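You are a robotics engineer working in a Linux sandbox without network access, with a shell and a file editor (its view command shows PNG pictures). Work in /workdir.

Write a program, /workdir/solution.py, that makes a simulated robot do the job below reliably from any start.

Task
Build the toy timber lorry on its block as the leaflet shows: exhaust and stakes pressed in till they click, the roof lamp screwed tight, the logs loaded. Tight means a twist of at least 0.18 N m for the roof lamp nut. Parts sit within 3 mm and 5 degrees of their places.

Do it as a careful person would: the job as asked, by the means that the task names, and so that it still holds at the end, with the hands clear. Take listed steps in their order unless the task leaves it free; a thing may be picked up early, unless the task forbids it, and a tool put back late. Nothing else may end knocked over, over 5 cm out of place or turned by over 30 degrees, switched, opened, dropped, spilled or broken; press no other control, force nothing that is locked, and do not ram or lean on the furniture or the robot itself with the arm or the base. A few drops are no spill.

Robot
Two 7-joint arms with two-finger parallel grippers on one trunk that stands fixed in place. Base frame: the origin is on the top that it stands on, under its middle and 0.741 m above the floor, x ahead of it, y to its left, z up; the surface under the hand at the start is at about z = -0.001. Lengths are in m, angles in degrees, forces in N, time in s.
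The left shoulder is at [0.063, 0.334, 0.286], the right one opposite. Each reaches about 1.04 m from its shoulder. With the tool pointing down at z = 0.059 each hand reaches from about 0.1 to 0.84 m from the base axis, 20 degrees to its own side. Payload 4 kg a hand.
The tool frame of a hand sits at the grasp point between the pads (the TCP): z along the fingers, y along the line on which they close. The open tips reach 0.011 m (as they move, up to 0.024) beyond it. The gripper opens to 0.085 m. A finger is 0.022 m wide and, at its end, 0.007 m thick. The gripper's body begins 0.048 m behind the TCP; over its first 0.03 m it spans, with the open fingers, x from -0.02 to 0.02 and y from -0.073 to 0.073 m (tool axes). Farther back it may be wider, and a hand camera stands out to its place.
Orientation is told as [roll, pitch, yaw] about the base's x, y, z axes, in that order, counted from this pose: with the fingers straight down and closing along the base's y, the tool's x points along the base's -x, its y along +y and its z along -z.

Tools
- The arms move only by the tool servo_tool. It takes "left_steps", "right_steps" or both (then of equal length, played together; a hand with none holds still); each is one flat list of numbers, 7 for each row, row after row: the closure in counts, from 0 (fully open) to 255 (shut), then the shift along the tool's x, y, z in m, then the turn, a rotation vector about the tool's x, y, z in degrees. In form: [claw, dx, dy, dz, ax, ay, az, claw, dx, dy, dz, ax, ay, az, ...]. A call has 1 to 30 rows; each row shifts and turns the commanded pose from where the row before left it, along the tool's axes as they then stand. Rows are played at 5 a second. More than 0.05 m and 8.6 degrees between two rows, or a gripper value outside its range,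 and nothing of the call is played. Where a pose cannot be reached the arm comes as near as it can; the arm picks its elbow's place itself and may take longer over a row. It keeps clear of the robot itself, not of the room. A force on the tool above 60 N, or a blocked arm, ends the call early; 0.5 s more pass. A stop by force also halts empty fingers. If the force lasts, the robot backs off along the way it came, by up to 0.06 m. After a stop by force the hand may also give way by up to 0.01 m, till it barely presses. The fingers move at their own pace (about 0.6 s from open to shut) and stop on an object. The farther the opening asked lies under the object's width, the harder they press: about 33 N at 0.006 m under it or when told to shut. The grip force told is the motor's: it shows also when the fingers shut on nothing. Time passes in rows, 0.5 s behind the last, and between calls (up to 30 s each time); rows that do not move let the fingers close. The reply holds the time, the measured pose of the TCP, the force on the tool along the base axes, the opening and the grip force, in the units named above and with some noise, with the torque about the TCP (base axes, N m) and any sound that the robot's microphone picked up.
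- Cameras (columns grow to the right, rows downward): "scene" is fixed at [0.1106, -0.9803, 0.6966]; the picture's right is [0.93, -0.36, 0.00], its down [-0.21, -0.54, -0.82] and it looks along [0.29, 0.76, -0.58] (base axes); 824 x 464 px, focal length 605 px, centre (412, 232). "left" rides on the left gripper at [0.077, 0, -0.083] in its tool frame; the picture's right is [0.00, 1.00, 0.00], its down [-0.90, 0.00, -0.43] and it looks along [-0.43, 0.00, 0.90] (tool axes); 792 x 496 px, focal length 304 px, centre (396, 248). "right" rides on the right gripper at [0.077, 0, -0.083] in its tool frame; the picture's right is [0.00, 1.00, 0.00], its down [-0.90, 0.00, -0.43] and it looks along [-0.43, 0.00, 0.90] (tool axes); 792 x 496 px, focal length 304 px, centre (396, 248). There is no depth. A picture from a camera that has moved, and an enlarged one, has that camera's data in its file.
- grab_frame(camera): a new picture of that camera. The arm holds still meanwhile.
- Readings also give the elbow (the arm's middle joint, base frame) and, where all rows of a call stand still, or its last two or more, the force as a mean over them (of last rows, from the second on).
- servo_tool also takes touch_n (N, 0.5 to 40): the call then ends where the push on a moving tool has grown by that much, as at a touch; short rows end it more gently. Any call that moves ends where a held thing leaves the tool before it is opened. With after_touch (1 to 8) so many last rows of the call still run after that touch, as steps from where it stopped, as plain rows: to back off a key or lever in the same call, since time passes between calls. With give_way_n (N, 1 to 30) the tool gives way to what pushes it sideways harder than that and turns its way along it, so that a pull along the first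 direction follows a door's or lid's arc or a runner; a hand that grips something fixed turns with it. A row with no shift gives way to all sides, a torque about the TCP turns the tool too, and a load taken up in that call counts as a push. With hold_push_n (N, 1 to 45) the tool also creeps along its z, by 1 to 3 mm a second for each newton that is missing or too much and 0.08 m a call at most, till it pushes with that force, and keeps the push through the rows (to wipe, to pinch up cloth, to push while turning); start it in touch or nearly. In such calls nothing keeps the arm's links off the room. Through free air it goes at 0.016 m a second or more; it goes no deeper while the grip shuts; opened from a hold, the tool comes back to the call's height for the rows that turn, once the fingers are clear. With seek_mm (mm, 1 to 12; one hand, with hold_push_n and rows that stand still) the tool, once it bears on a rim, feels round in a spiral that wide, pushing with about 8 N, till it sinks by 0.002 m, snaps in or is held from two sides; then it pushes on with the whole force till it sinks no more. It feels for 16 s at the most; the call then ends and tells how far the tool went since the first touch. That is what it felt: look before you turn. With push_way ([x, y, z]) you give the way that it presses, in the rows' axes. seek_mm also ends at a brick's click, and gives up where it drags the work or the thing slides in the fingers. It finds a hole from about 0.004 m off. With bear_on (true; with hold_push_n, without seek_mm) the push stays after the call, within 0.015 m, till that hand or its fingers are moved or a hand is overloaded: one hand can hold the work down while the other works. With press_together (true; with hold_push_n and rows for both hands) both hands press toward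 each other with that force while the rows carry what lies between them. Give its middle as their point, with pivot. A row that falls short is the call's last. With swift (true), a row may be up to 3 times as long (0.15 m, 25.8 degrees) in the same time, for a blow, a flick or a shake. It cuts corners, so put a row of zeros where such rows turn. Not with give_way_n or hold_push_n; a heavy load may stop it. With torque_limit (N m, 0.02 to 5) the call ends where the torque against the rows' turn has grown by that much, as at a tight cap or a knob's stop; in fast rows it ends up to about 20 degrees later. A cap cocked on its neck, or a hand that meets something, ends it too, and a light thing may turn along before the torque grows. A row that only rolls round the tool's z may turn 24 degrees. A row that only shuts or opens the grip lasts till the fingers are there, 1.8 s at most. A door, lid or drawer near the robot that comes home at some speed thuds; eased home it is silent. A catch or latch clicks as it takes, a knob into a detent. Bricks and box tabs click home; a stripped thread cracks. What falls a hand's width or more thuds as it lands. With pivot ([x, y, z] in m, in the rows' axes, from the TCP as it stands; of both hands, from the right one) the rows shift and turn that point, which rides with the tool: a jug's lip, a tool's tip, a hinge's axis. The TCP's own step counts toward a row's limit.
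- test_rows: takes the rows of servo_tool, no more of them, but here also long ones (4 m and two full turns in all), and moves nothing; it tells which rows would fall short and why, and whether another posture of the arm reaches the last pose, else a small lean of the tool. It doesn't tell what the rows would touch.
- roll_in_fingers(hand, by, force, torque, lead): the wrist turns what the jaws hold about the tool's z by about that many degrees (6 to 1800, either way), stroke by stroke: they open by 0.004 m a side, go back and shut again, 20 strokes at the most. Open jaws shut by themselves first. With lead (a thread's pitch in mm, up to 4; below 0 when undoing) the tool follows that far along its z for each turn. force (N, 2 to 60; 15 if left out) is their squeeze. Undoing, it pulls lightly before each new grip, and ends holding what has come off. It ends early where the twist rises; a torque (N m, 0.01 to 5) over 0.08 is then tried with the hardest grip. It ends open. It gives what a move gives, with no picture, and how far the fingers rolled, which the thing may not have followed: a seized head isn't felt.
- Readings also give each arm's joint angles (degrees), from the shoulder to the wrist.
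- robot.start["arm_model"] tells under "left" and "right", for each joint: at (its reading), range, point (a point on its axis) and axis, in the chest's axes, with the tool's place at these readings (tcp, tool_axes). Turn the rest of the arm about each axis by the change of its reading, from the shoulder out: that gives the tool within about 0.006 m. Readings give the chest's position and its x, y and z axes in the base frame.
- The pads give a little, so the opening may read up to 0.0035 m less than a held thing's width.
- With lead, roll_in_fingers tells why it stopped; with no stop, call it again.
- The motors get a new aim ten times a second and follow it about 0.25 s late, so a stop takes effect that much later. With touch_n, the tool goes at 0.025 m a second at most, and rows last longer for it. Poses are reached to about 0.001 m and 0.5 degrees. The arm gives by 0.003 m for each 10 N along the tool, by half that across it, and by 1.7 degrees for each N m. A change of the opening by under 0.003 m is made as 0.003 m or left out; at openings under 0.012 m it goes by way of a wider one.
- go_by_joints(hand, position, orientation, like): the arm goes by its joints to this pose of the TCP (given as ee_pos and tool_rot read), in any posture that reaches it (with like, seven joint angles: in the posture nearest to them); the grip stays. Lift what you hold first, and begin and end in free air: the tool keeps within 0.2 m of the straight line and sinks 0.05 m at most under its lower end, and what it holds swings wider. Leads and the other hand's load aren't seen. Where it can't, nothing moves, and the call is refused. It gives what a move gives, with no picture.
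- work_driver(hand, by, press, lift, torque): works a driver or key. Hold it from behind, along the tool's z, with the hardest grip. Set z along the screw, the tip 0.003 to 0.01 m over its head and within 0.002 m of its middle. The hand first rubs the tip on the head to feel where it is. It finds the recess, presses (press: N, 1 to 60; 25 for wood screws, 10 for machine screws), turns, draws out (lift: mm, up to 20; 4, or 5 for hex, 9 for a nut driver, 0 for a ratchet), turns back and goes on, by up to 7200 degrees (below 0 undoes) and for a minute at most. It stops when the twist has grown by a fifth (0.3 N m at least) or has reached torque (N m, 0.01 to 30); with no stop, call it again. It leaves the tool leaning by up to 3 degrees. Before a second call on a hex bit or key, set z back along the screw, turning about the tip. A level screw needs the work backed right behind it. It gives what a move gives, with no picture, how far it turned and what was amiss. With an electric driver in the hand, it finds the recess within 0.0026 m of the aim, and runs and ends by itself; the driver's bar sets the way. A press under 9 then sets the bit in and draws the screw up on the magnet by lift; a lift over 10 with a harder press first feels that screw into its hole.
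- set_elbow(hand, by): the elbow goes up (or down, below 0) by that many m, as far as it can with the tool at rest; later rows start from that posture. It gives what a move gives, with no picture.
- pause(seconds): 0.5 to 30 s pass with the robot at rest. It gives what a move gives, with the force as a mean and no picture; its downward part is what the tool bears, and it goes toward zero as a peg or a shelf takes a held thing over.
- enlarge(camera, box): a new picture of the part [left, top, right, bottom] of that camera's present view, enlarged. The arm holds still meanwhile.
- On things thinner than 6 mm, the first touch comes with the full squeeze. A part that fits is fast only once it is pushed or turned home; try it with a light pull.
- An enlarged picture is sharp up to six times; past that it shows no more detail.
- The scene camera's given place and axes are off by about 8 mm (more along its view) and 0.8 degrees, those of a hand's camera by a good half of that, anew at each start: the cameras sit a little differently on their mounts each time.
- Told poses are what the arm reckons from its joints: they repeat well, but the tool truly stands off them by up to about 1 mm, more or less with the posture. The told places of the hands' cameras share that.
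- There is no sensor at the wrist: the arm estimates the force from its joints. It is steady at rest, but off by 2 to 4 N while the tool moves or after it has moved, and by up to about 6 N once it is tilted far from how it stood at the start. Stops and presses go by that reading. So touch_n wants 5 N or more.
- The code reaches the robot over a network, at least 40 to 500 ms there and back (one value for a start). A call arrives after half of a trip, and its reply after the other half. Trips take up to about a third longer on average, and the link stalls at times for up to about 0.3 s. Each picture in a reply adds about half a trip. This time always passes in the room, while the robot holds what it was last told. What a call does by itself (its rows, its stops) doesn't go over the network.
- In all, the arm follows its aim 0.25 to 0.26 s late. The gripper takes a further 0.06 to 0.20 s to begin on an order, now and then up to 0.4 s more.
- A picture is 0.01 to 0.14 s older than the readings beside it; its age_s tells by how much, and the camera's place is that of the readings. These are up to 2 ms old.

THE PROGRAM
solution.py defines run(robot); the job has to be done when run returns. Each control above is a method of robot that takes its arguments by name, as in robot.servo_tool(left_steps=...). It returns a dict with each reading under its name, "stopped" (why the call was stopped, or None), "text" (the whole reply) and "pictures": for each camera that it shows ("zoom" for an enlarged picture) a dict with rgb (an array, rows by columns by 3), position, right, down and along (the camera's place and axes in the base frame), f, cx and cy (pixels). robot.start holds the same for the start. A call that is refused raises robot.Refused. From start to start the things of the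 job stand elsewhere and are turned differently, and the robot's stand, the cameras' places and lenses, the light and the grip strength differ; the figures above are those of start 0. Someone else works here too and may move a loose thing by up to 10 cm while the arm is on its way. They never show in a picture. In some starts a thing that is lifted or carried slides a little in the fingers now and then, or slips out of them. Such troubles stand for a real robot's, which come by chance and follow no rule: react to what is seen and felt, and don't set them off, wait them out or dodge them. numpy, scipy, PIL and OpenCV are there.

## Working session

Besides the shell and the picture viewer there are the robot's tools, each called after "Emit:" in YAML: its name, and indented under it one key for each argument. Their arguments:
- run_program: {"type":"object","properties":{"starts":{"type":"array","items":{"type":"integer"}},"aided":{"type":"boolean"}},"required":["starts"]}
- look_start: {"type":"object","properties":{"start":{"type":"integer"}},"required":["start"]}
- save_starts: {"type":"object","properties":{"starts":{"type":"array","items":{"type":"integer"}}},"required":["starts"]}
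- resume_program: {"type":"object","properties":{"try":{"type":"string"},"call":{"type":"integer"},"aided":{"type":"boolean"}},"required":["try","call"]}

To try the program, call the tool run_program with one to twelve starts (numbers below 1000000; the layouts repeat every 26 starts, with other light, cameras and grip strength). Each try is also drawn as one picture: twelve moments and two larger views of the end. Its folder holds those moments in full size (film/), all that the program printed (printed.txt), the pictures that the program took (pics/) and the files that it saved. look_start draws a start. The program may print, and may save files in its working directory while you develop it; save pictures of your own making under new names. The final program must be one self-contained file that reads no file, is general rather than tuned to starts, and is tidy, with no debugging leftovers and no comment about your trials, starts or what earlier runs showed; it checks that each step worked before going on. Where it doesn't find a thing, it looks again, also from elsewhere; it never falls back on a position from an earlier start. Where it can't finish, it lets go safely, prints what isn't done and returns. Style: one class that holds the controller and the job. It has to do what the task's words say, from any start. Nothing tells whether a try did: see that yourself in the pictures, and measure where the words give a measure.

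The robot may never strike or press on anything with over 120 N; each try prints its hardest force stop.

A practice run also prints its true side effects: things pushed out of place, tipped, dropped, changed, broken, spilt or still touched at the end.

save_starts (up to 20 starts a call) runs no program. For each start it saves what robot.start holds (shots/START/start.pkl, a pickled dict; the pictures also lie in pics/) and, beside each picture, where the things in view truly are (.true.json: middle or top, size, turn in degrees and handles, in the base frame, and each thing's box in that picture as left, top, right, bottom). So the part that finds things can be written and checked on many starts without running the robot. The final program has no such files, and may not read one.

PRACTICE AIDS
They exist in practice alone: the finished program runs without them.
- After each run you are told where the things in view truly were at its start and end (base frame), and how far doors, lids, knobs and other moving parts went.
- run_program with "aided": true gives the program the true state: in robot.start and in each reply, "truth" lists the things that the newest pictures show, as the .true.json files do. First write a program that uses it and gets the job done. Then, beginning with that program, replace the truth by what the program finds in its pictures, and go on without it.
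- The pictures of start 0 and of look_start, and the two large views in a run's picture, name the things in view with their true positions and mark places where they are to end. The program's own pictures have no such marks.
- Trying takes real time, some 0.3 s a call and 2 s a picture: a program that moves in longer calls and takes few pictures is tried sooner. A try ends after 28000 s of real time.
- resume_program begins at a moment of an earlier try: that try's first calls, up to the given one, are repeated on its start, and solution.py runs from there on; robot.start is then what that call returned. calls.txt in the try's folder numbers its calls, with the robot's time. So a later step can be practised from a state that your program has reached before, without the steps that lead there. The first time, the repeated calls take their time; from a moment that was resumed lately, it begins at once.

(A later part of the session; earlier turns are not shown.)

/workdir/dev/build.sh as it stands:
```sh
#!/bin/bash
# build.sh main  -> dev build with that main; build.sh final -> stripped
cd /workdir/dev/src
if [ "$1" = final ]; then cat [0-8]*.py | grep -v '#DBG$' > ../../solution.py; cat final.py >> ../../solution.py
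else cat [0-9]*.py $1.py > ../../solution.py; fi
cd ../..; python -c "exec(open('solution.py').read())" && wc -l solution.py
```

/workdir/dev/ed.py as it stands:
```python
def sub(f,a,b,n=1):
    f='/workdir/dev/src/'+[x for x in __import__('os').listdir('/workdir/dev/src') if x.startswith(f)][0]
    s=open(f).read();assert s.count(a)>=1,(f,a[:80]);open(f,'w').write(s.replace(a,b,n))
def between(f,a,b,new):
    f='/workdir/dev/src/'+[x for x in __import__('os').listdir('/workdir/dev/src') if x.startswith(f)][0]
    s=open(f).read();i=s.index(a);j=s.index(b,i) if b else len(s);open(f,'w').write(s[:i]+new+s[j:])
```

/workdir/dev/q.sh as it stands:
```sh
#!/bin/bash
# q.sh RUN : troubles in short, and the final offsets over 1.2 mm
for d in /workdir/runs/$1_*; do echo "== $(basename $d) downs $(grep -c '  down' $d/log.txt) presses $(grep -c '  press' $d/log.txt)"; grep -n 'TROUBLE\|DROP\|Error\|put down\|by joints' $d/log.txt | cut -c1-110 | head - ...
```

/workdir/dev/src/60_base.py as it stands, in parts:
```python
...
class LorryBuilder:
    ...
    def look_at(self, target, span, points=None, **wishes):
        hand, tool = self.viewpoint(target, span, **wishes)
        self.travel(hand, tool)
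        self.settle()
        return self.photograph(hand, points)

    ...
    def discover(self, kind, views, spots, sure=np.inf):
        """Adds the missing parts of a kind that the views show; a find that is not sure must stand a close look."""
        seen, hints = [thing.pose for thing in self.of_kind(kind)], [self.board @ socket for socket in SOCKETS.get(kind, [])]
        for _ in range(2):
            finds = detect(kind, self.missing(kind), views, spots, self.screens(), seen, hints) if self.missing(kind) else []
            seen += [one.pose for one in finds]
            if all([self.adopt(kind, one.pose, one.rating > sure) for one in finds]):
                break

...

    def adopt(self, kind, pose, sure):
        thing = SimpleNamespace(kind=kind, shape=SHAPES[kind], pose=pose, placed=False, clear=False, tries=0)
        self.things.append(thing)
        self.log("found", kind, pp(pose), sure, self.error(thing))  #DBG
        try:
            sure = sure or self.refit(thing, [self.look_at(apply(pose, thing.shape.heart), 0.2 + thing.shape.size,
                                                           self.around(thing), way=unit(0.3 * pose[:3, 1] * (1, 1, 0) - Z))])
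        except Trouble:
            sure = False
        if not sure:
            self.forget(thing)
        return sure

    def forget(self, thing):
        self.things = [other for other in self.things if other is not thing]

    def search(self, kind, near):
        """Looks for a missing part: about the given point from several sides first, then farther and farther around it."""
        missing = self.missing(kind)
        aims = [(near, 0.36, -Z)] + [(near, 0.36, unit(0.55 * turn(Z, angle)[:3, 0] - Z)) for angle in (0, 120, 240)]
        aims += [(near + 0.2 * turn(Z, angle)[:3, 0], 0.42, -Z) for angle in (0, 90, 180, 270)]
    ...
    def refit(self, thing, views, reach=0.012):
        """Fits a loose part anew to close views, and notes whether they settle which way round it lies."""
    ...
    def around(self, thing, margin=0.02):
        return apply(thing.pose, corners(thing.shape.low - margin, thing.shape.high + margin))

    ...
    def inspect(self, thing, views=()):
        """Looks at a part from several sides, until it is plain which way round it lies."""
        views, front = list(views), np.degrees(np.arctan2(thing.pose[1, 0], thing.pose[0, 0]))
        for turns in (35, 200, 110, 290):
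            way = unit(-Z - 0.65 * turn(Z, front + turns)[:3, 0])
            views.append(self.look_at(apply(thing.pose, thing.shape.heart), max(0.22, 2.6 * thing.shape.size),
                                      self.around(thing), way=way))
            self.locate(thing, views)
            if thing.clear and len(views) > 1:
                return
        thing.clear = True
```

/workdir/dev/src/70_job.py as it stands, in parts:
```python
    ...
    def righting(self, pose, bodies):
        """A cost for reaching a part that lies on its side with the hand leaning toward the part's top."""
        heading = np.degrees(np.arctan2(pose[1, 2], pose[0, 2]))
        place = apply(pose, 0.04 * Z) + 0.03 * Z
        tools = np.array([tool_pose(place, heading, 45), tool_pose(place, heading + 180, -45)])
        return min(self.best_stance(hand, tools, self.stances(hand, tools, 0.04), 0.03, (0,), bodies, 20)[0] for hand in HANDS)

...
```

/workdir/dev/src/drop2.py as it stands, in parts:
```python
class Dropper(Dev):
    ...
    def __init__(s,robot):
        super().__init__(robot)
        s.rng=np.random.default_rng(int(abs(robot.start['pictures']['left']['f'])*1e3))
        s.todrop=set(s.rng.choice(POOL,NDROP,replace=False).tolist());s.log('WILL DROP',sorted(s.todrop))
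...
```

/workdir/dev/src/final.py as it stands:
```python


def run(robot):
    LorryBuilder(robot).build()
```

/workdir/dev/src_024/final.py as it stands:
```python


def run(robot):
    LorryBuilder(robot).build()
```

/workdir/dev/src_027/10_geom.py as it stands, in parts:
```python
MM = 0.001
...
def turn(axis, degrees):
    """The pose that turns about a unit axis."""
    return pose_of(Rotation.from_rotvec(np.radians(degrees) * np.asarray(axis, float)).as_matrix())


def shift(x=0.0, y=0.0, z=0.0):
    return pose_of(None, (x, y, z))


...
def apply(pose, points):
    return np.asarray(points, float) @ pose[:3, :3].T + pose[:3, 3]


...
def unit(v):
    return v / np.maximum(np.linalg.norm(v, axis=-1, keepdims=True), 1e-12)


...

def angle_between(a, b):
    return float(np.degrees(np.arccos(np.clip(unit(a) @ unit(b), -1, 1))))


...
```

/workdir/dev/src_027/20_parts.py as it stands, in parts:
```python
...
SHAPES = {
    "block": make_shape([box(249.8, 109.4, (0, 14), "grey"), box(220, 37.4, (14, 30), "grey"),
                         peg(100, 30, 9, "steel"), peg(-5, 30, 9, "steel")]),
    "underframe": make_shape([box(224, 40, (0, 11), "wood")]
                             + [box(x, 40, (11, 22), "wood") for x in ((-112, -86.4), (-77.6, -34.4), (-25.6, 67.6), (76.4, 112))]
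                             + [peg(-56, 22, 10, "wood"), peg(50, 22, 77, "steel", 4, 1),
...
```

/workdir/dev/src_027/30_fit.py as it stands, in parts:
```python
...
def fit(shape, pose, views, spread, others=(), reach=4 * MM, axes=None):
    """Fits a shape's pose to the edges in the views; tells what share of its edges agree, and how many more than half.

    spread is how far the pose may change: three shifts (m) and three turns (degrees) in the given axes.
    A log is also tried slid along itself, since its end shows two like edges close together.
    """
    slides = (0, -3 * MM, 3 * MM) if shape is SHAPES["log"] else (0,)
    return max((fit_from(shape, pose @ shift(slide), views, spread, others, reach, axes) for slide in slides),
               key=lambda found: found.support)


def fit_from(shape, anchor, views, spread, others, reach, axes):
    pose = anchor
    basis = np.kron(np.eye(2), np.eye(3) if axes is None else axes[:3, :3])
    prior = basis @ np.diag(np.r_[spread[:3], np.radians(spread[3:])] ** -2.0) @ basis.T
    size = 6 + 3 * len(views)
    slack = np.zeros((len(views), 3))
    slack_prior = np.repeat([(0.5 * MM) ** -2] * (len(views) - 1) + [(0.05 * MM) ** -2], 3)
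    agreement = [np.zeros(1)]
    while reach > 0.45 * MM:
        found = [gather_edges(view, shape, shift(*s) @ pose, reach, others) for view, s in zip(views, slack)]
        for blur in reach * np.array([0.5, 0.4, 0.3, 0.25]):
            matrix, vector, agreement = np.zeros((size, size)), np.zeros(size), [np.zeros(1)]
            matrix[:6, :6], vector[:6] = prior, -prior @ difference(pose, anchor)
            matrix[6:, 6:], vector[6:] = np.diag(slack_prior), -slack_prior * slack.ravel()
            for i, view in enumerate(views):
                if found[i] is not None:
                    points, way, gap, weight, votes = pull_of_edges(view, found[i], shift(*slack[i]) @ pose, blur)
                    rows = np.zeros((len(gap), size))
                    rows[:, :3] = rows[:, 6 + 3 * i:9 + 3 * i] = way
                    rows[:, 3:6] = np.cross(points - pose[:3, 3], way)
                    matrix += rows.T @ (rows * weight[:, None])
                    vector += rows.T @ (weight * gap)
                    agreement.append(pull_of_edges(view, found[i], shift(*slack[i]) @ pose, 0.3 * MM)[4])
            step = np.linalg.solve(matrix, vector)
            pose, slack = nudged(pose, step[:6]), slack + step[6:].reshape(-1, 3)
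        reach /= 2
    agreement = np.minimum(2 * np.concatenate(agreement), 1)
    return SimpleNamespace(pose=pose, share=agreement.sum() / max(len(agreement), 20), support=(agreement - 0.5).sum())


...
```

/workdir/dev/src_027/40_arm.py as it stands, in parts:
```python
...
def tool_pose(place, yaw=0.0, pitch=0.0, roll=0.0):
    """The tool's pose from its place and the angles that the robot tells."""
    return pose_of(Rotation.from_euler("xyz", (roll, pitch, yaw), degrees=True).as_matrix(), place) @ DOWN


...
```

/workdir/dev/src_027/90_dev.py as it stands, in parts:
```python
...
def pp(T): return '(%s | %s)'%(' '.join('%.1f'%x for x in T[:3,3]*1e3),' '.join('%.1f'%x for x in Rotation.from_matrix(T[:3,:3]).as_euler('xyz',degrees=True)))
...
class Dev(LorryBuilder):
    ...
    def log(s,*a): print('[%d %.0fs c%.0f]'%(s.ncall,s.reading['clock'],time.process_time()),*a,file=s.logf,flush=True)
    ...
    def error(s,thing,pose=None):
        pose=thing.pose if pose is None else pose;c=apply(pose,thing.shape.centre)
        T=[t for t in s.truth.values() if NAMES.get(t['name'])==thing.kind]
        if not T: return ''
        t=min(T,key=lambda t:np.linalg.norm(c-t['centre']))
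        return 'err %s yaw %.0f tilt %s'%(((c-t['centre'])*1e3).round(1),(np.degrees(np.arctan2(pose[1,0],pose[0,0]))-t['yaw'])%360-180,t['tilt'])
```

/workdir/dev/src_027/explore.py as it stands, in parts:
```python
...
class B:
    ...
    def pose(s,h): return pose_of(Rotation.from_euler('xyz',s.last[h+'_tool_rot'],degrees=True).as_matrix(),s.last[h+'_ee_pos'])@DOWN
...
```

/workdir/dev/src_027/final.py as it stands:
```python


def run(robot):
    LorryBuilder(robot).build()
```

```bash
cd /workdir/dev; cp -r src src_030; PYTHONPATH=. python - <<'E'
from ed import *
between('30','    A log is also tried slid','\n\ndef fit_from','''    A log is also tried slid along itself, since only its ends tell where it lies that way.
    """
    slides = range(-12, 13, 3) if shape is SHAPES["log"] else (0,)
    fits = {slide: fit_from(shape, pose @ shift(slide * MM), views, spread, others, reach, axes) for slide in slides}
    return fits[max(slides, key=lambda slide: fits[slide].support - 0.4 * max(abs(slide) - 3, 0))]
''')
between('60','    def adopt(self','    def forget(self','''    def adopt(self, kind, pose, sure):
        """Adds a find to the known parts and tells whether it did; one that is not sure must stand close looks from two sides."""
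        thing, views = SimpleNamespace(kind=kind, shape=SHAPES[kind], pose=pose, placed=False, clear=False, tries=0), []
        self.things.append(thing)
        self.log("found", kind, pp(pose), sure, self.error(thing))  #DBG

        def stands(lean, bearing):
            views.append(self.look_at(apply(thing.pose, thing.shape.heart), 0.2 + thing.shape.size, self.around(thing),
                                      way=unit(lean * turn(Z, heading(pose) + bearing)[:3, 0] - Z)))
            return self.refit(thing, views)

        try:
            sure = sure or stands(0.3, 90) and stands(0.45, 250)
        except Trouble:
            sure = False
        if not sure:
            self.forget(thing)
        return sure

''')
sub('60','''        """Adds the missing parts of a kind that the views show; a find that is not sure must stand a close look."""''','''        """Adds the missing parts of a kind that the views show."""''')
sub('60','''        views, front = list(views), np.degrees(np.arctan2(thing.pose[1, 0], thing.pose[0, 0]))''','''        views, front = list(views), heading(thing.pose)''')
sub('10','''def angle_between(a, b):
    return float(np.degrees(np.arccos(np.clip(unit(a) @ unit(b), -1, 1))))
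''','''def heading(pose, axis=0):
    """Which way one of a pose's axes points, as seen from above."""
    return np.degrees(np.arctan2(pose[1, axis], pose[0, axis]))
''')
sub('70','''        heading = np.degrees(np.arctan2(pose[1, 2], pose[0, 2]))
        place = apply(pose, 0.04 * Z) + 0.03 * Z
        tools = np.array([tool_pose(place, heading, 45), tool_pose(place, heading + 180, -45)])''','''        place, yaw = apply(pose, 0.04 * Z) + 0.03 * Z, heading(pose, 2)
        tools = np.array([tool_pose(place, yaw, 45), tool_pose(place, yaw + 180, -45)])''')
sub('drop2',"int(abs(robot.start['pictures']['left']['f'])*1e3)","int(robot.start['pictures']['left']['rgb'].sum())")
E
grep -n angle_between src/[0-8]*.py; ./build.sh drop2
```

```text
2184 solution.py
```

Emit:
run_program:
  starts: [59,60,61,62,63,64,65,66]
  aided: true

```text
start 59: the program ran to its end; ended at 2034 s after 821 calls; force stops 0; side effects: none; picture: runs/031_start59/film.png
truly, at the start (base frame, m): building block middle [0.539, -0.094, 0.023], turned 166.0 degrees; lorry underframe middle [0.517, 0.011, 0.053], turned -10.0 degrees; lorry wheel set middle [0.163, -0.23, 0.022], turned -32.0 degrees; lorry wheel set middle [0.139, 0.061, 0.027], turned 10.0 degrees; lorry deck middle [0.461, -0.295, 0.01], turned 3.0 degrees; lorry bonnet middle [0.253, -0.004, 0.018], turned -112.0 degrees; lorry cab middle [0.168, -0.047, 0.031], turned 99.0 degrees; toy log middle [0.731, -0.386, 0.002], turned -144.0 degrees; toy log middle [0.865, -0.129, 0.012], turned -51.0 degrees; toy log middle [0.753, -0.12, 0.012], turned 78.0 degrees; yellow log stake middle [0.663, -0.219, 0.031], turned -10.0 degrees; yellow log stake middle [0.707, -0.227, 0.031], turned -10.0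 degrees; yellow log stake middle [0.75, -0.235, 0.031], turned -10.0 degrees; yellow log stake middle [0.793, -0.243, 0.031], turned -10.0 degrees; exhaust stack middle [0.225, 0.082, 0.044], turned -10.0 degrees; timber lorry leaflet middle [0.557, 0.201, 0.127], turned -8.0 degrees
truly, at the end (base frame, m): building block middle [0.539, -0.093, 0.023], turned 166.0 degrees; lorry underframe middle [0.539, -0.093, 0.083], turned 165.0 degrees; lorry wheel set middle [0.608, -0.111, 0.049], turned -14.0 degrees; lorry wheel set middle [0.51, -0.086, 0.049], turned -14.0 degrees; lorry wheel set middle [0.459, -0.073, 0.049], turned 166.0 degrees; lorry deck middle [0.539, -0.093, 0.066], turned 166.0 degrees; lorry bonnet middle [0.633, -0.117, 0.082], turned 166.0 degrees; lorry cab middle [0.583, -0.105, 0.095], turned 165.0 degrees; toy log middle [0.731, -0.386, 0.002], turned -144.0 degrees; toy log middle [0.481, -0.07, 0.076], turned -14.0 degrees; toy log middle [0.482, -0.088, 0.076], turned -15.0 degrees; roof lamp nut middle [0.587, -0.106, 0.134], turned 90.0 degrees; yellow log stake middle [0.514, -0.11, 0.083], turned -118.0 degrees; yellow log stake middle [0.526, -0.066, 0.083], turned -84.0 degrees; yellow log stake middle [0.442, -0.092, 0.083], turned -154.0 degrees; yellow log stake middle [0.454, -0.047, 0.083], turned 147.0 degrees
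Not done: log (the log lies where no hand can grip it), log

start 60: the program ran to its end; ended at 6246 s after 2298 calls; force stops 0; side effects: tlorry log1 on the floor; picture: runs/031_start60/film.png
truly, at the start (base frame, m): building block middle [0.358, 0.108, 0.026], turned -100.0 degrees; lorry underframe middle [0.477, 0.12, 0.056], turned -98.0 degrees; lorry wheel set middle [0.298, 0.586, 0.024], turned 14.0 degrees; lorry wheel set middle [0.313, 0.374, 0.029], turned -23.0 degrees; lorry wheel set middle [0.442, 0.345, 0.029], turned 175.0 degrees; lorry deck middle [0.199, 0.124, 0.016], turned -67.0 degrees; lorry bonnet middle [0.613, 0.462, 0.015], turned 25.0 degrees; lorry cab middle [0.505, 0.488, 0.033], turned 126.0 degrees; toy log middle [0.258, -0.226, 0.014], turned -8.0 degrees; toy log middle [0.372, -0.117, 0.014], turned -98.0 degrees; toy log middle [0.47, -0.204, 0.014], turned 56.0 degrees; roof lamp nut middle [0.389, 0.397, 0.018], turned 106.0 degrees; yellow log stake middle [0.253, -0.035, 0.033], turned -98.0 degrees; yellow log stake middle [0.247, -0.078, 0.033], turned -98.0 degrees; yellow log stake middle [0.241, -0.122, 0.033], turned -98.0 degrees; yellow log stake middle [0.235, -0.166, 0.033], turned -98.0 degrees
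truly, at the end (base frame, m): building block middle [0.359, 0.108, 0.026], turned -100.0 degrees; lorry underframe middle [0.359, 0.108, 0.086], turned -100.0 degrees; lorry wheel set middle [0.344, 0.027, 0.051], turned -100.0 degrees; lorry wheel set middle [0.354, 0.079, 0.051], turned -101.0 degrees; lorry wheel set middle [0.371, 0.179, 0.051], turned -100.0 degrees; lorry deck middle [0.359, 0.108, 0.068], turned -100.0 degrees; lorry bonnet middle [0.375, 0.203, 0.084], turned -100.0 degrees; lorry cab middle [0.367, 0.153, 0.097], turned -100.0 degrees; toy log middle [0.34, 0.053, 0.078], turned -100.0 degrees; toy log middle [-1.114, 0.225, -0.736], turned 13.0 degrees; toy log middle [0.357, 0.051, 0.078], turned -100.0 degrees; roof lamp nut middle [0.367, 0.157, 0.136], turned -69.0 degrees; yellow log stake middle [0.378, 0.084, 0.085], turned 51.0 degrees; yellow log stake middle [0.333, 0.092, 0.085], turned -86.0 degrees; yellow log stake middle [0.365, 0.012, 0.085], turned -51.0 degrees; yellow log stake middle [0.32, 0.02, 0.085], turned -6.0 degrees
Not done: log (the log is nowhere to be seen)

start 61: the program ran to its end; ended at 2096 s after 1009 calls; force stops 0; side effects: none; picture: runs/031_start61/film.png
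truly, at the start (base frame, m): building block middle [0.349, 0.085, 0.022], turned -100.0 degrees; lorry underframe middle [0.444, 0.001, 0.052], turned -104.0 degrees; lorry wheel set middle [0.485, 0.152, 0.026], turned 84.0 degrees; lorry wheel set middle [0.662, 0.384, 0.016], turned -132.0 degrees; lorry wheel set middle [0.236, 0.451, 0.021], turned 82.0 degrees; lorry deck middle [0.171, 0.063, 0.009], turned -101.0 degrees; lorry bonnet middle [0.461, 0.444, 0.017], turned -68.0 degrees; lorry cab middle [0.44, 0.328, 0.03], turned -39.0 degrees; toy log middle [0.106, -0.129, 0.001], turned 70.0 degrees; toy log middle [0.252, -0.305, 0.011], turned 57.0 degrees; toy log middle [0.372, -0.208, 0.011], turned -106.0 degrees; roof lamp nut middle [0.482, 0.241, 0.015], turned -7.0 degrees; yellow log stake middle [0.237, -0.082, 0.03], turned -100.0 degrees; yellow log stake middle [0.229, -0.125, 0.03], turned -100.0 degrees; yellow log stake middle [0.221, -0.169, 0.03], turned -100.0 degrees; yellow log stake middle [0.213, -0.212, 0.03], turned -100.0 degrees
truly, at the end (base frame, m): building block middle [0.349, 0.085, 0.022], turned -100.0 degrees; lorry underframe middle [0.349, 0.085, 0.082], turned -100.0 degrees; lorry wheel set middle [0.361, 0.157, 0.048], turned 80.0 degrees; lorry wheel set middle [0.334, 0.005, 0.048], turned 80.0 degrees; lorry wheel set middle [0.344, 0.056, 0.048], turned 80.0 degrees; lorry deck middle [0.349, 0.086, 0.065], turned -100.0 degrees; lorry bonnet middle [0.367, 0.181, 0.081], turned -101.0 degrees; lorry cab middle [0.358, 0.13, 0.094], turned -100.0 degrees; toy log middle [0.331, 0.031, 0.075], turned 80.0 degrees; toy log middle [0.339, 0.03, 0.089], turned 80.0 degrees; toy log middle [0.347, 0.029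, 0.075], turned -100.0 degrees; roof lamp nut middle [0.358, 0.135, 0.133], turned -12.0 degrees; yellow log stake middle [0.368, 0.062, 0.082], turned 174.0 degrees; yellow log stake middle [0.323, 0.07, 0.082], turned 173.0 degrees; yellow log stake middle [0.355, -0.011, 0.082], turned -170.0 degrees; yellow log stake middle [0.31, -0.003, 0.082], turned 102.0 degrees
The lorry is built and loaded.

start 62: the program ran to its end; ended at 2517 s after 1126 calls; force stops 0; side effects: none; picture: runs/031_start62/film.png
truly, at the start (base frame, m): building block middle [0.325, -0.176, 0.029], turned -83.0 degrees; lorry underframe middle [0.474, -0.103, 0.059], turned 98.0 degrees; lorry wheel set middle [0.247, 0.031, 0.033], turned -111.0 degrees; lorry wheel set middle [0.293, 0.246, 0.027], turned -32.0 degrees; lorry deck middle [0.218, -0.189, 0.02], turned -83.0 degrees; lorry bonnet middle [0.135, -0.109, 0.019], turned 51.0 degrees; lorry cab middle [0.561, 0.145, 0.027], turned -3.0 degrees; toy log middle [0.484, -0.496, 0.018], turned -13.0 degrees; toy log middle [0.138, -0.463, 0.008], turned 147.0 degrees; toy log middle [0.37, -0.552, 0.018], turned 160.0 degrees; roof lamp nut middle [0.501, 0.235, 0.012], turned 0.0 degrees; yellow log stake middle [0.268, -0.369, 0.037], turned -83.0 degrees; yellow log stake middle [0.273, -0.413, 0.037], turned -83.0 degrees; yellow log stake middle [0.279, -0.456, 0.037], turned -83.0 degrees; yellow log stake middle [0.284, -0.5, 0.037], turned -83.0 degrees; exhaust stack middle [0.423, 0.139, 0.05], turned -83.0 degrees
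truly, at the end (base frame, m): building block middle [0.325, -0.176, 0.029], turned -83.0 degrees; lorry underframe middle [0.325, -0.176, 0.089], turned -83.0 degrees; lorry wheel set middle [0.317, -0.105, 0.054], turned 98.0 degrees; lorry wheel set middle [0.329, -0.205, 0.054], turned 98.0 degrees; lorry wheel set middle [0.336, -0.257, 0.054], turned -83.0 degrees; lorry deck middle [0.325, -0.176, 0.072], turned -83.0 degrees; lorry bonnet middle [0.314, -0.081, 0.088], turned -83.0 degrees; lorry cab middle [0.32, -0.131, 0.101], turned -83.0 degrees; toy log middle [0.341, -0.233, 0.082], turned -83.0 degrees; toy log middle [0.324, -0.234, 0.082], turned 97.0 degrees; toy log middle [0.332, -0.233, 0.095], turned 97.0 degrees; roof lamp nut middle [0.319, -0.126, 0.14], turned -25.0 degrees; yellow log stake middle [0.351, -0.193, 0.089], turned 118.0 degrees; yellow log stake middle [0.305, -0.199, 0.089], turned -84.0 degrees; yellow log stake middle [0.359, -0.267, 0.089], turned 22.0 degrees; yellow log stake middle [0.314, -0.272, 0.089], turned -93.0 degrees
The lorry is built and loaded.

start 63: the program ran to its end; ended at 1399 s after 770 calls; force stops 0; side effects: none; picture: runs/031_start63/film.png
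truly, at the start (base frame, m): building block middle [0.344, -0.025, 0.028], turned -83.0 degrees; lorry underframe middle [0.454, -0.103, 0.058], turned 96.0 degrees; lorry wheel set middle [0.226, 0.143, 0.031], turned -82.0 degrees; lorry wheel set middle [0.228, 0.394, 0.027], turned 128.0 degrees; lorry wheel set middle [0.083, 0.165, 0.022], turned 152.0 degrees; lorry deck middle [0.209, -0.08, 0.019], turned 99.0 degrees; lorry bonnet middle [0.433, 0.143, 0.023], turned 36.0 degrees; lorry cab middle [0.323, 0.189, 0.036], turned -40.0 degrees; toy log middle [0.31, -0.416, 0.017], turned -21.0 degrees; toy log middle [0.172, -0.35, 0.007], turned 95.0 degrees; toy log middle [0.48, -0.316, 0.018], turned 118.0 degrees; roof lamp nut middle [0.354, 0.342, 0.021], turned -59.0 degrees; yellow log stake middle [0.277, -0.227, 0.036], turned -82.0 degrees; yellow log stake middle [0.283, -0.27, 0.036], turned -82.0 degrees; yellow log stake middle [0.289, -0.314, 0.036], turned -82.0 degrees; yellow log stake middle [0.295, -0.357, 0.036], turned -82.0 degrees
truly, at the end (base frame, m): building block middle [0.344, -0.025, 0.028], turned -83.0 degrees; lorry underframe middle [0.344, -0.024, 0.088], turned -83.0 degrees; lorry wheel set middle [0.335, 0.047, 0.053], turned 98.0 degrees; lorry wheel set middle [0.362, -0.105, 0.058], turned 82.0 degrees; lorry wheel set middle [0.347, -0.054, 0.053], turned 97.0 degrees; lorry deck middle [0.455, -0.029, 0.017], turned -82.0 degrees; lorry bonnet middle [0.433, 0.143, 0.023], turned 36.0 degrees; lorry cab middle [0.373, 0.24, 0.036], turned -46.0 degrees; toy log middle [0.31, -0.416, 0.017], turned -21.0 degrees; toy log middle [0.172, -0.35, 0.007], turned 95.0 degrees; toy log middle [0.48, -0.316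, 0.018], turned 118.0 degrees; roof lamp nut middle [0.354, 0.342, 0.021], turned -59.0 degrees; yellow log stake middle [0.277, -0.227, 0.036], turned -82.0 degrees; yellow log stake middle [0.283, -0.27, 0.036], turned -82.0 degrees; yellow log stake middle [0.289, -0.314, 0.036], turned -82.0 degrees; yellow log stake middle [0.295, -0.357, 0.036], turned -82.0 degrees
Not done: deck (the deck slipped out), exhaust, bonnet, cab, nut, stake, stake, stake, stake, log, log, log

start 64: the program ran to its end; ended at 1684 s after 853 calls; force stops 0; side effects: none; picture: runs/031_start64/film.png
truly, at the start (base frame, m): building block middle [0.344, -0.009, 0.028], turned 83.0 degrees; lorry underframe middle [0.483, 0.088, 0.058], turned -104.0 degrees; lorry wheel set middle [0.295, 0.205, 0.032], turned -179.0 degrees; lorry wheel set middle [0.144, 0.253, 0.022], turned -140.0 degrees; lorry wheel set middle [0.421, 0.305, 0.032], turned 33.0 degrees; lorry bonnet middle [0.168, 0.115, 0.013], turned -90.0 degrees; lorry cab middle [0.257, 0.482, 0.026], turned 110.0 degrees; toy log middle [0.392, -0.227, 0.018], turned 70.0 degrees; toy log middle [0.512, -0.213, 0.017], turned -84.0 degrees; toy log middle [0.21, -0.341, 0.017], turned -118.0 degrees; roof lamp nut middle [0.584, 0.314, 0.011], turned -173.0 degrees; yellow log stake middle [0.275, -0.167, 0.036], turned -90.0 degrees; yellow log stake middle [0.275, -0.211, 0.036], turned -90.0 degrees; yellow log stake middle [0.275, -0.255, 0.036], turned -90.0 degrees; yellow log stake middle [0.276, -0.299, 0.036], turned -90.0 degrees; exhaust stack middle [0.488, 0.319, 0.049], turned -90.0 degrees
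truly, at the end (base frame, m): building block middle [0.344, -0.009, 0.028], turned 83.0 degrees; lorry underframe middle [0.344, -0.009, 0.088], turned 83.0 degrees; lorry wheel set middle [0.335, -0.08, 0.053], turned 83.0 degrees; lorry wheel set middle [0.353, 0.073, 0.053], turned -97.0 degrees; lorry wheel set middle [0.347, 0.021, 0.053], turned 83.0 degrees; lorry deck middle [0.344, -0.009, 0.071], turned 82.0 degrees; lorry bonnet middle [0.331, -0.104, 0.086], turned 82.0 degrees; lorry cab middle [0.338, -0.053, 0.099], turned 82.0 degrees; toy log middle [0.343, 0.049, 0.081], turned -98.0 degrees; toy log middle [0.36, 0.047, 0.081], turned 82.0 degrees; toy log middle [0.351, 0.048, 0.094], turned 82.0 degrees; roof lamp nut middle [0.337, -0.058, 0.138], turned 30.0 degrees; yellow log stake middle [0.324, 0.014, 0.087], turned 62.0 degrees; yellow log stake middle [0.369, 0.008, 0.087], turned 173.0 degrees; yellow log stake middle [0.334, 0.088, 0.087], turned 72.0 degrees; yellow log stake middle [0.379, 0.081, 0.087], turned -115.0 degrees
The lorry is built and loaded.

start 65: the program ran to its end; ended at 1943 s after 928 calls; force stops 0; side effects: none; picture: runs/031_start65/film.png
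truly, at the start (base frame, m): building block middle [0.33, -0.088, 0.025], turned -82.0 degrees; lorry underframe middle [0.449, -0.072, 0.055], turned -82.0 degrees; lorry wheel set middle [0.096, 0.219, 0.017], turned -7.0 degrees; lorry deck middle [0.224, -0.103, 0.016], turned -82.0 degrees; lorry bonnet middle [0.474, 0.31, 0.016], turned 59.0 degrees; lorry cab middle [0.359, 0.172, 0.032], turned 180.0 degrees; toy log middle [0.235, -0.43, 0.013], turned -62.0 degrees; toy log middle [0.187, -0.269, 0.011], turned -169.0 degrees; toy log middle [0.393, -0.428, 0.013], turned 53.0 degrees; roof lamp nut middle [0.311, 0.094, 0.017], turned -21.0 degrees; yellow log stake middle [0.276, -0.282, 0.032], turned -82.0 degrees; yellow log stake middle [0.282, -0.326, 0.032], turned -82.0 degrees; yellow log stake middle [0.288, -0.37, 0.032], turned -82.0 degrees; yellow log stake middle [0.294, -0.413, 0.032], turned -82.0 degrees; exhaust stack middle [0.426, 0.227, 0.045], turned -82.0 degrees; timber lorry leaflet middle [0.628, -0.019, 0.128], turned -84.0 degrees
truly, at the end (base frame, m): building block middle [0.331, -0.088, 0.025], turned -82.0 degrees; lorry underframe middle [0.331, -0.088, 0.085], turned -82.0 degrees; lorry wheel set middle [0.322, -0.017, 0.05], turned 98.0 degrees; lorry wheel set middle [0.344, -0.169, 0.05], turned 98.0 degrees; lorry wheel set middle [0.336, -0.118, 0.05], turned 98.0 degrees; lorry deck middle [0.331, -0.088, 0.068], turned -82.0 degrees; lorry bonnet middle [0.318, 0.007, 0.083], turned -82.0 degrees; lorry cab middle [0.325, -0.043, 0.096], turned -82.0 degrees; toy log middle [0.339, -0.144, 0.091], turned 98.0 degrees; toy log middle [0.348, -0.142, 0.077], turned 98.0 degrees; toy log middle [0.331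, -0.144, 0.077], turned -82.0 degrees; roof lamp nut middle [0.324, -0.039, 0.135], turned 0.0 degrees; yellow log stake middle [0.357, -0.105, 0.084], turned 169.0 degrees; yellow log stake middle [0.311, -0.111, 0.084], turned -51.0 degrees; yellow log stake middle [0.367, -0.178, 0.084], turned 19.0 degrees; yellow log stake middle [0.321, -0.184, 0.084], turned 46.0 degrees
The lorry is built and loaded.

start 66: the program ran to its end; ended at 1872 s after 950 calls; force stops 0; side effects: none; picture: runs/031_start66/film.png
truly, at the start (base frame, m): building block middle [0.353, -0.103, 0.023], turned -82.0 degrees; lorry underframe middle [0.458, -0.069, 0.053], turned 97.0 degrees; lorry wheel set middle [0.201, 0.298, 0.021], turned -14.0 degrees; lorry wheel set middle [0.135, 0.185, 0.021], turned -107.0 degrees; lorry wheel set middle [0.301, 0.3, 0.021], turned 39.0 degrees; lorry deck middle [0.247, -0.118, 0.014], turned -82.0 degrees; lorry bonnet middle [0.384, 0.215, 0.017], turned 32.0 degrees; lorry cab middle [0.452, 0.263, 0.03], turned -84.0 degrees; toy log middle [0.205, -0.41, 0.002], turned -73.0 degrees; toy log middle [0.389, -0.452, 0.011], turned 85.0 degrees; toy log middle [0.27, -0.437, 0.011], turned -62.0 degrees; roof lamp nut middle [0.305, 0.168, 0.015], turned 0.0 degrees; yellow log stake middle [0.299, -0.297, 0.03], turned -82.0 degrees; yellow log stake middle [0.305, -0.341, 0.03], turned -82.0 degrees; yellow log stake middle [0.311, -0.384, 0.03], turned -82.0 degrees; yellow log stake middle [0.317, -0.428, 0.03], turned -82.0 degrees
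truly, at the end (base frame, m): building block middle [0.353, -0.103, 0.023], turned -82.0 degrees; lorry underframe middle [0.353, -0.103, 0.083], turned -82.0 degrees; lorry wheel set middle [0.366, -0.184, 0.048], turned 99.0 degrees; lorry wheel set middle [0.343, -0.032, 0.048], turned -81.0 degrees; lorry wheel set middle [0.358, -0.133, 0.048], turned 99.0 degrees; lorry deck middle [0.353, -0.103, 0.066], turned -83.0 degrees; lorry bonnet middle [0.341, -0.007, 0.081], turned -83.0 degrees; lorry cab middle [0.347, -0.058, 0.094], turned -83.0 degrees; toy log middle [0.361, -0.16, 0.089], turned -82.0 degrees; toy log middle [0.37, -0.159, 0.075], turned 98.0 degrees; toy log middle [0.352, -0.16, 0.075], turned 97.0 degrees; roof lamp nut middle [0.346, -0.054, 0.133], turned 120.0 degrees; yellow log stake middle [0.379, -0.12, 0.082], turned 129.0 degrees; yellow log stake middle [0.333, -0.126, 0.082], turned 95.0 degrees; yellow log stake middle [0.388, -0.193, 0.082], turned -172.0 degrees; yellow log stake middle [0.343, -0.199, 0.082], turned -121.0 degrees
The lorry is built and loaded.
```

```bash
cd /workdir/dev; ./q.sh 031 22
```

```text
== 031_start59 downs 33 presses 0
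1:[0 0s c0] WILL DROP [1, 9, 11, 14, 15]
200:[397 778s c70] put down at (385.7 24.8 3.0 | -0.0 0.0 -90.5) tool (385.7 30.3 33.7 | -180.0 15.0 89.5)
238:[471 1072s c77] FORCED DROP stake (453.8 -141.1 104.5 | -0.2 -0.2 156.1)
240:[475 1077s c77] DROPPED stake [ 0.454 -0.142  0.203]
244:[487 1094s c78] TROUBLE the stake slipped out 
296:[576 1232s c83] FORCED DROP stake (387.5 -52.5 104.0 | 0.0 -0.3 76.3)
298:[580 1237s c83] DROPPED stake [ 0.388 -0.052  0.202]
302:[593 1254s c83] TROUBLE the stake slipped out 
379:[737 1512s c102] FORCED DROP log (478.6 -77.2 152.9 | -179.8 -0.1 165.4)
380:[741 1517s c102] DROPPED log [ 0.465 -0.074  0.225]
384:[753 1540s c105] TROUBLE the log slipped out 
392:[760 1572s c206] TROUBLE the log lies where no hand can grip it 
400:[766 1614s c301] TROUBLE the log lies where no hand can grip it 
408:[772 1656s c399] TROUBLE the log lies where no hand can grip it 
416:[778 1699s c492] TROUBLE the log lies where no hand can grip it 
424:[784 1741s c587] TROUBLE the log lies where no hand can grip it 
432:[790 1784s c685] TROUBLE the log lies where no hand can grip it 
440:[796 1826s c786] TROUBLE the log lies where no hand can grip it 
448:[802 1868s c886] TROUBLE the log lies where no hand can grip it 
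456:[808 1911s c989] TROUBLE the log lies where no hand can grip it 
464:[814 1954s c1091] TROUBLE the log lies where no hand can grip it 
472:[820 1997s c1191] TROUBLE the log lies where no hand can grip it 
    [102 236s c36] SITS underframe -1.6 -0.4 1.7  -0.2 -0.1 0.1 0.88
    [167 367s c40] SITS wheel set 1.1 -0.3 0.9  0.2 0.0 -0.1 0.82
    [314 611s c48] SITS bonnet 1.0 0.8 -0.6  -0.3 -0.4 0.1 0.97
    [455 1050s c77] SITS nut -1.7 -0.6 -0.4  -0.7 1.3 -0.0 0.94
    [708 1445s c91] SITS log -0.2 -1.1 0.8  -0.0 0.7 -0.1 0.93
== 031_start60 downs 25 presses 1
1:[0 0s c0] WILL DROP [2, 3, 7, 12, 13]
70:[134 302s c37] DROPPED wheel set [0.338 0.404 0.103]
74:[146 323s c38] TROUBLE the wheel set slipped out 
84:[168 361s c39] FORCED DROP wheel set (349.1 76.5 84.5 | -0.1 0.4 -100.0)
85:[172 366s c39] DROPPED wheel set [0.386 0.07  0.17 ]
89:[184 384s c40] TROUBLE the wheel set slipped out 
115:[235 472s c44] FORCED DROP wheel set (335.1 38.2 85.8 | 0.0 0.5 -99.7)
116:[239 477s c44] DROPPED wheel set [0.372 0.032 0.173]
120:[265 558s c70] TROUBLE the wheel set slipped out 
185:[392 789s c78] TROUBLE the fingers have not got the bonnet 
191:[406 812s c80] TROUBLE the bonnet is not where it was 
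218:[460 911s c83] FORCED DROP cab (379.9 147.8 155.5 | -0.1 -0.2 80.0)
219:[464 916s c83] DROPPED cab [0.38  0.147 0.257]
223:[477 941s c90] TROUBLE the cab slipped out 
235:[500 986s c95] put down at (479.4 288.6 5.1 | -0.0 -0.0 171.9) tool (481.0 300.0 49.1 | -180.0 45.0 81.9)
353:[712 1525s c109] FORCED DROP stake (272.0 -17.7 107.4 | -0.1 0.5 -30.5)
355:[716 1530s c109] DROPPED stake [ 0.272 -0.018  0.205]
361:[739 1580s c115] TROUBLE the stake slipped out 
394:[804 1698s c119] FORCED DROP log (294.5 99.1 153.1 | -0.3 -0.1 79.6)
397:[808 1703s c119] DROPPED log [0.294 0.1   0.224]
413:[859 1878s c204] TROUBLE the log slipped out 
427:[897 1994s c253] TROUBLE the log is not where it was 
    [86 214s c32] SITS underframe 1.2 0.3 1.5  -0.1 -0.0 -0.1 0.89
    [590 1324s c104] SITS nut 1.6 -1.8 -0.6  -1.4 -1.2 0.0 0.91
    [1272 3200s c764] SITS log -0.7 1.0 -0.6  0.0 0.1 0.1 0.77
== 031_start61 downs 32 presses 1
1:[0 0s c0] WILL DROP [5, 7, 9, 12, 15]
85:[167 369s c39] TROUBLE the wheel set is not where it was 
113:[227 487s c46] put down at (454.3 -109.2 2.0 | 0.0 -0.0 79.6) tool (459.3 -82.0 26.0 | -180.0 -0.0 79.6)
115:[231 494s c46] put down at (451.4 13.3 2.0 | 0.0 -0.0 79.6) tool (457.7 40.4 26.1 | -175.6 -0.4 79.5)
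130:[265 572s c64] put down at (454.3 -109.2 2.0 | 0.0 -0.0 79.6) tool (459.5 -80.8 28.2 | -180.0 30.0 79.6)
163:[331 682s c67] FORCED DROP exhaust (369.7 96.5 85.7 | -0.4 0.2 -110.5)
164:[335 687s c67] DROPPED exhaust [0.371 0.097 0.189]
168:[347 707s c69] TROUBLE the exhaust slipped out 
180:[369 750s c77] put down at (442.2 -36.8 9.0 | -9.8 -90.0 -90.7) tool (449.1 0.5 30.9 | 180.0 0.0 -100.4)
227:[461 911s c84] FORCED DROP cab (424.6 100.7 168.5 | 0.1 -0.1 79.7)
229:[465 916s c84] DROPPED cab [0.425 0.1   0.267]
233:[481 954s c91] TROUBLE the cab slipped out 
245:[505 995s c96] put down at (443.4 325.9 2.0 | -0.0 0.0 -160.4) tool (448.9 310.4 52.7 | -180.0 60.0 -70.4)
297:[617 1391s c105] FORCED DROP stake (439.4 41.7 102.3 | 0.1 0.0 -80.3)
299:[621 1397s c105] DROPPED stake [0.44  0.042 0.2  ]
303:[633 1416s c106] TROUBLE the stake slipped out 
387:[779 1651s c111] FORCED DROP stake (263.7 -46.7 103.9 | 0.1 0.0 -30.5)
389:[783 1656s c111] DROPPED stake [ 0.263 -0.046  0.204]
398:[808 1701s c116] TROUBLE the stake slipped out 
462:[923 1908s c134] FORCED DROP log (300.4 83.4 165.8 | -0.2 0.1 79.4)
463:[927 1914s c134] DROPPED log [0.3   0.083 0.238]
470:[951 1973s c141] TROUBLE the log slipped out 
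    [1005 2078s c149] SITS wheel set 0.3 0.9 -1.4  -0.1 0.0 0.3 0.87
    [1005 2078s c149] SITS wheel set 0.4 1.3 0.3  -0.2 0.0 0.1 0.86
== 031_start62 downs 34 presses 0
1:[0 0s c0] WILL DROP [2, 3, 5, 11, 15]
74:[147 353s c35] FORCED DROP wheel set (329.0 -194.8 87.5 | -0.1 0.1 -82.7)
75:[151 358s c35] DROPPED wheel set [ 0.366 -0.189  0.174]
79:[163 376s c36] TROUBLE the wheel set slipped out 
102:[214 473s c39] FORCED DROP wheel set (278.4 -268.4 103.7 | -0.6 0.2 -83.0)
103:[218 479s c39] DROPPED wheel set [ 0.317 -0.265  0.192]
109:[247 567s c69] TROUBLE the wheel set slipped out 
148:[326 715s c75] FORCED DROP exhaust (379.7 -115.1 108.4 | -0.1 0.3 -12.7)
150:[330 721s c75] DROPPED exhaust [ 0.381 -0.116  0.211]
154:[343 745s c76] TROUBLE the exhaust slipped out 
245:[546 1207s c93] put down at (406.8 2.7 23.5 | -164.9 90.0 142.2) tool (405.7 4.1 40.5 | -180.0 30.0 127.1)
260:[579 1274s c105] put down at (412.9 -5.5 8.5 | -0.0 -0.0 147.1) tool (403.9 0.4 36.8 | 180.0 30.0 147.1)
275:[622 1375s c116] TROUBLE the nut is not where it was 
356:[765 1813s c128] FORCED DROP stake (326.7 -334.4 111.9 | 0.1 -0.1 -3.0)
358:[769 1818s c128] DROPPED stake [ 0.33  -0.335  0.21 ]
362:[781 1843s c129] TROUBLE the stake slipped out 
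419:[881 2023s c134] DROPPED log [ 0.44  -0.343  0.13 ]
423:[894 2046s c135] TROUBLE the log slipped out 
468:[974 2204s c151] DROPPED log [ 0.391 -0.413  0.12 ]
472:[986 2226s c153] TROUBLE the log slipped out 
482:[1010 2281s c157] FORCED DROP log (332.7 -233.1 157.2 | -0.2 -0.2 96.6)
483:[1014 2287s c157] DROPPED log [ 0.332 -0.235  0.227]
== 031_start63 downs 19 presses 0
1:[0 0s c0] WILL DROP [0, 3, 4, 9, 14]
38:[66 177s c30] FORCED DROP underframe (287.6 -17.0 81.0 | 0.1 0.0 96.1)
39:[70 181s c30] DROPPED underframe [ 0.288 -0.01   0.159]
43:[83 203s c36] TROUBLE the underframe slipped out 
55:[112 259s c38] put down at (404.3 -188.5 27.6 | -90.0 0.0 7.9) tool (407.5 -177.0 46.5 | 180.0 -0.0 -172.1)
70:[146 320s c41] put down at (454.5 -26.2 7.6 | -0.0 0.0 -82.1) tool (450.7 -77.2 74.1 | -180.0 -45.0 7.9)
79:[175 378s c43] TROUBLE the underframe is not where it was 
139:[295 566s c51] FORCED DROP wheel set (301.3 -107.5 104.4 | 0.1 -0.3 -83.2)
140:[299 570s c51] DROPPED wheel set [ 0.339 -0.103  0.191]
144:[329 659s c80] TROUBLE the wheel set slipped out 
167:[381 759s c90] FORCED DROP deck (397.9 -49.8 172.6 | 0.0 0.0 96.7)
169:[385 763s c90] DROPPED deck [ 0.396 -0.029  0.245]
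173:[396 785s c97] TROUBLE the deck slipped out 
185:[421 832s c101] put down at (454.8 -28.8 28.6 | -180.0 -0.0 97.9) tool (449.5 9.7 36.6 | 180.0 -15.0 -82.1
200:[454 884s c104] put down at (454.8 -28.8 28.6 | -180.0 -0.0 97.9) tool (450.5 2.3 38.5 | -180.0 15.0 97.9)
215:[489 934s c108] put down at (454.8 -28.8 28.6 | -180.0 -0.0 97.9) tool (450.6 1.7 38.7 | -180.0 15.0 97.9)
230:[522 980s c111] put down at (454.8 -28.8 28.6 | -180.0 -0.0 97.9) tool (450.6 2.0 38.6 | -180.0 15.0 97.9)
245:[555 1029s c116] put down at (486.6 -149.3 28.6 | 180.0 0.0 -82.1) tool (490.9 -179.9 38.5 | 180.0 15.0 -8
260:[587 1085s c122] put down at (237.6 -27.2 28.6 | 180.0 0.0 -82.1) tool (237.5 -26.4 36.7 | -180.0 15.0 97.
276:[622 1144s c128] put down at (237.6 -27.2 28.6 | 180.0 0.0 -82.1) tool (238.1 -30.8 38.3 | -180.0 15.0 97.
291:[655 1193s c133] put down at (237.6 -27.2 28.6 | 180.0 0.0 -82.1) tool (238.0 -30.5 38.2 | -180.0 15.0 97.
306:[688 1243s c138] put down at (486.6 -149.3 28.6 | 180.0 0.0 -82.1) tool (487.4 -154.4 39.9 | -180.0 15.0 9
    [213 430s c45] SITS underframe -0.8 -0.2 1.9  -0.2 0.0 -0.0 0.92
    [364 730s c88] SITS wheel set -0.8 -0.6 1.4  1.8 -0.0 1.4 0.82
== 031_start64 downs 25 presses 0
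1:[0 0s c0] WILL DROP [1, 3, 9, 12, 13]
57:[99 207s c32] FORCED DROP wheel set (395.1 -97.3 100.8 | -0.1 30.2 -97.7)
58:[103 212s c32] DROPPED wheel set [ 0.431 -0.11   0.185]
62:[115 229s c34] TROUBLE the wheel set slipped out 
101:[204 386s c41] FORCED DROP wheel set (399.2 67.2 103.5 | -0.5 -0.2 83.1)
102:[208 390s c41] DROPPED wheel set [0.36  0.072 0.189]
106:[224 420s c43] TROUBLE the wheel set slipped out 
234:[489 1075s c77] FORCED DROP stake (279.0 44.9 109.2 | 0.0 0.2 72.2)
236:[493 1080s c77] DROPPED stake [0.279 0.044 0.209]
240:[506 1100s c78] TROUBLE the stake slipped out 
315:[642 1315s c83] FORCED DROP stake (373.5 93.7 94.0 | 0.1 0.2 172.7)
316:[646 1320s c83] DROPPED stake [0.372 0.094 0.192]
322:[663 1342s c86] TROUBLE the stake slipped out 
354:[721 1430s c90] FORCED DROP log (342.1 39.0 142.2 | 0.0 0.2 82.4)
355:[725 1434s c90] DROPPED log [0.342 0.04  0.211]
359:[737 1453s c94] TROUBLE the log slipped out 
    [850 1673s c112] SITS underframe 0.0 0.0 0.0  0.0 0.0 0.0 0.00
    [850 1673s c112] SITS wheel set 0.1 0.4 -1.2  -0.1 0.0 1.0 0.82
== 031_start65 downs 42 presses 0
1:[0 0s c0] WILL DROP [1, 2, 3, 5, 12]
55:[106 265s c39] FORCED DROP wheel set (249.7 6.5 98.7 | -0.1 -30.0 -82.2)
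56:[110 271s c39] DROPPED wheel set [0.287 0.018 0.183]
60:[122 289s c40] TROUBLE the wheel set slipped out 
86:[178 392s c44] FORCED DROP wheel set (329.8 -118.0 84.1 | 0.1 -0.1 -82.2)
87:[182 397s c44] DROPPED wheel set [ 0.367 -0.111  0.171]
91:[206 472s c71] TROUBLE the wheel set slipped out 
114:[253 552s c74] FORCED DROP wheel set (265.3 -178.3 97.8 | -0.2 0.5 -82.1)
115:[257 557s c74] DROPPED wheel set [ 0.303 -0.174  0.184]
119:[269 576s c75] TROUBLE the wheel set slipped out 
185:[394 790s c81] FORCED DROP exhaust (394.6 -24.8 106.8 | -0.4 0.4 -11.7)
187:[398 796s c81] DROPPED exhaust [ 0.395 -0.024  0.211]
191:[410 814s c81] TROUBLE the exhaust slipped out 
314:[643 1431s c97] DROPPED stake [ 0.333 -0.231  0.148]
318:[655 1452s c98] TROUBLE the stake slipped out 
373:[745 1596s c101] FORCED DROP stake (319.4 -188.6 92.8 | -0.2 0.2 -2.1)
374:[749 1602s c101] DROPPED stake [ 0.323 -0.188  0.192]
383:[775 1641s c104] TROUBLE the stake slipped out 
    [926 1931s c125] SITS underframe 0.0 0.0 0.0  0.0 0.0 -0.0 0.00
    [926 1931s c125] SITS wheel set -0.1 -0.5 -1.6  -0.1 0.0 0.3 0.77
    [926 1931s c125] SITS stake -0.5 -1.2 -0.4  -1.1 -0.0 0.0 0.89
    [926 1931s c126] SITS log 1.7 0.7 0.0  -0.0 1.2 -0.5 0.75
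    [926 1931s c126] SITS log 0.3 -0.4 -0.3  -0.0 -0.1 0.3 0.49
== 031_start66 downs 42 presses 0
1:[0 0s c0] WILL DROP [0, 1, 3, 6, 10]
38:[71 185s c30] FORCED DROP underframe (292.5 -83.0 77.5 | 0.0 -0.3 97.8)
39:[75 190s c30] DROPPED underframe [ 0.291 -0.079  0.155]
43:[105 305s c78] TROUBLE the underframe slipped out 
55:[135 366s c86] put down at (454.0 -1.6 2.4 | 0.0 0.0 97.8) tool (468.2 -105.1 26.5 | 180.0 15.0 -82.2)
80:[197 470s c89] FORCED DROP wheel set (282.3 -9.4 97.6 | -0.1 20.3 98.1)
81:[201 474s c89] DROPPED wheel set [ 0.243 -0.008  0.183]
85:[213 492s c90] TROUBLE the wheel set slipped out 
127:[297 622s c96] FORCED DROP wheel set (354.5 -194.2 82.5 | -0.0 0.2 -82.2)
128:[301 627s c96] DROPPED wheel set [ 0.392 -0.188  0.169]
132:[313 641s c97] TROUBLE the wheel set slipped out 
212:[476 929s c107] FORCED DROP bonnet (283.8 -0.8 114.0 | 0.1 0.0 98.2)
213:[480 934s c107] DROPPED bonnet [ 0.284 -0.001  0.195]
217:[492 950s c109] TROUBLE the bonnet slipped out 
324:[696 1463s c122] FORCED DROP stake (281.4 -117.7 104.0 | -0.1 0.1 -72.1)
326:[700 1468s c122] DROPPED stake [ 0.282 -0.121  0.202]
332:[719 1496s c127] TROUBLE the stake slipped out 
    [948 1862s c146] SITS underframe 0.0 0.0 0.0  -0.0 0.0 -0.0 0.00
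    [948 1862s c146] SITS wheel set 0.0 1.3 -1.0  0.0 -0.0 1.5 0.85
    [948 1862s c147] SITS log 0.8 1.1 -0.5  -0.0 0.1 -0.2 0.83
    [948 1862s c147] SITS log -0.1 -0.1 -0.2  0.0 0.3 0.0 0.49
```

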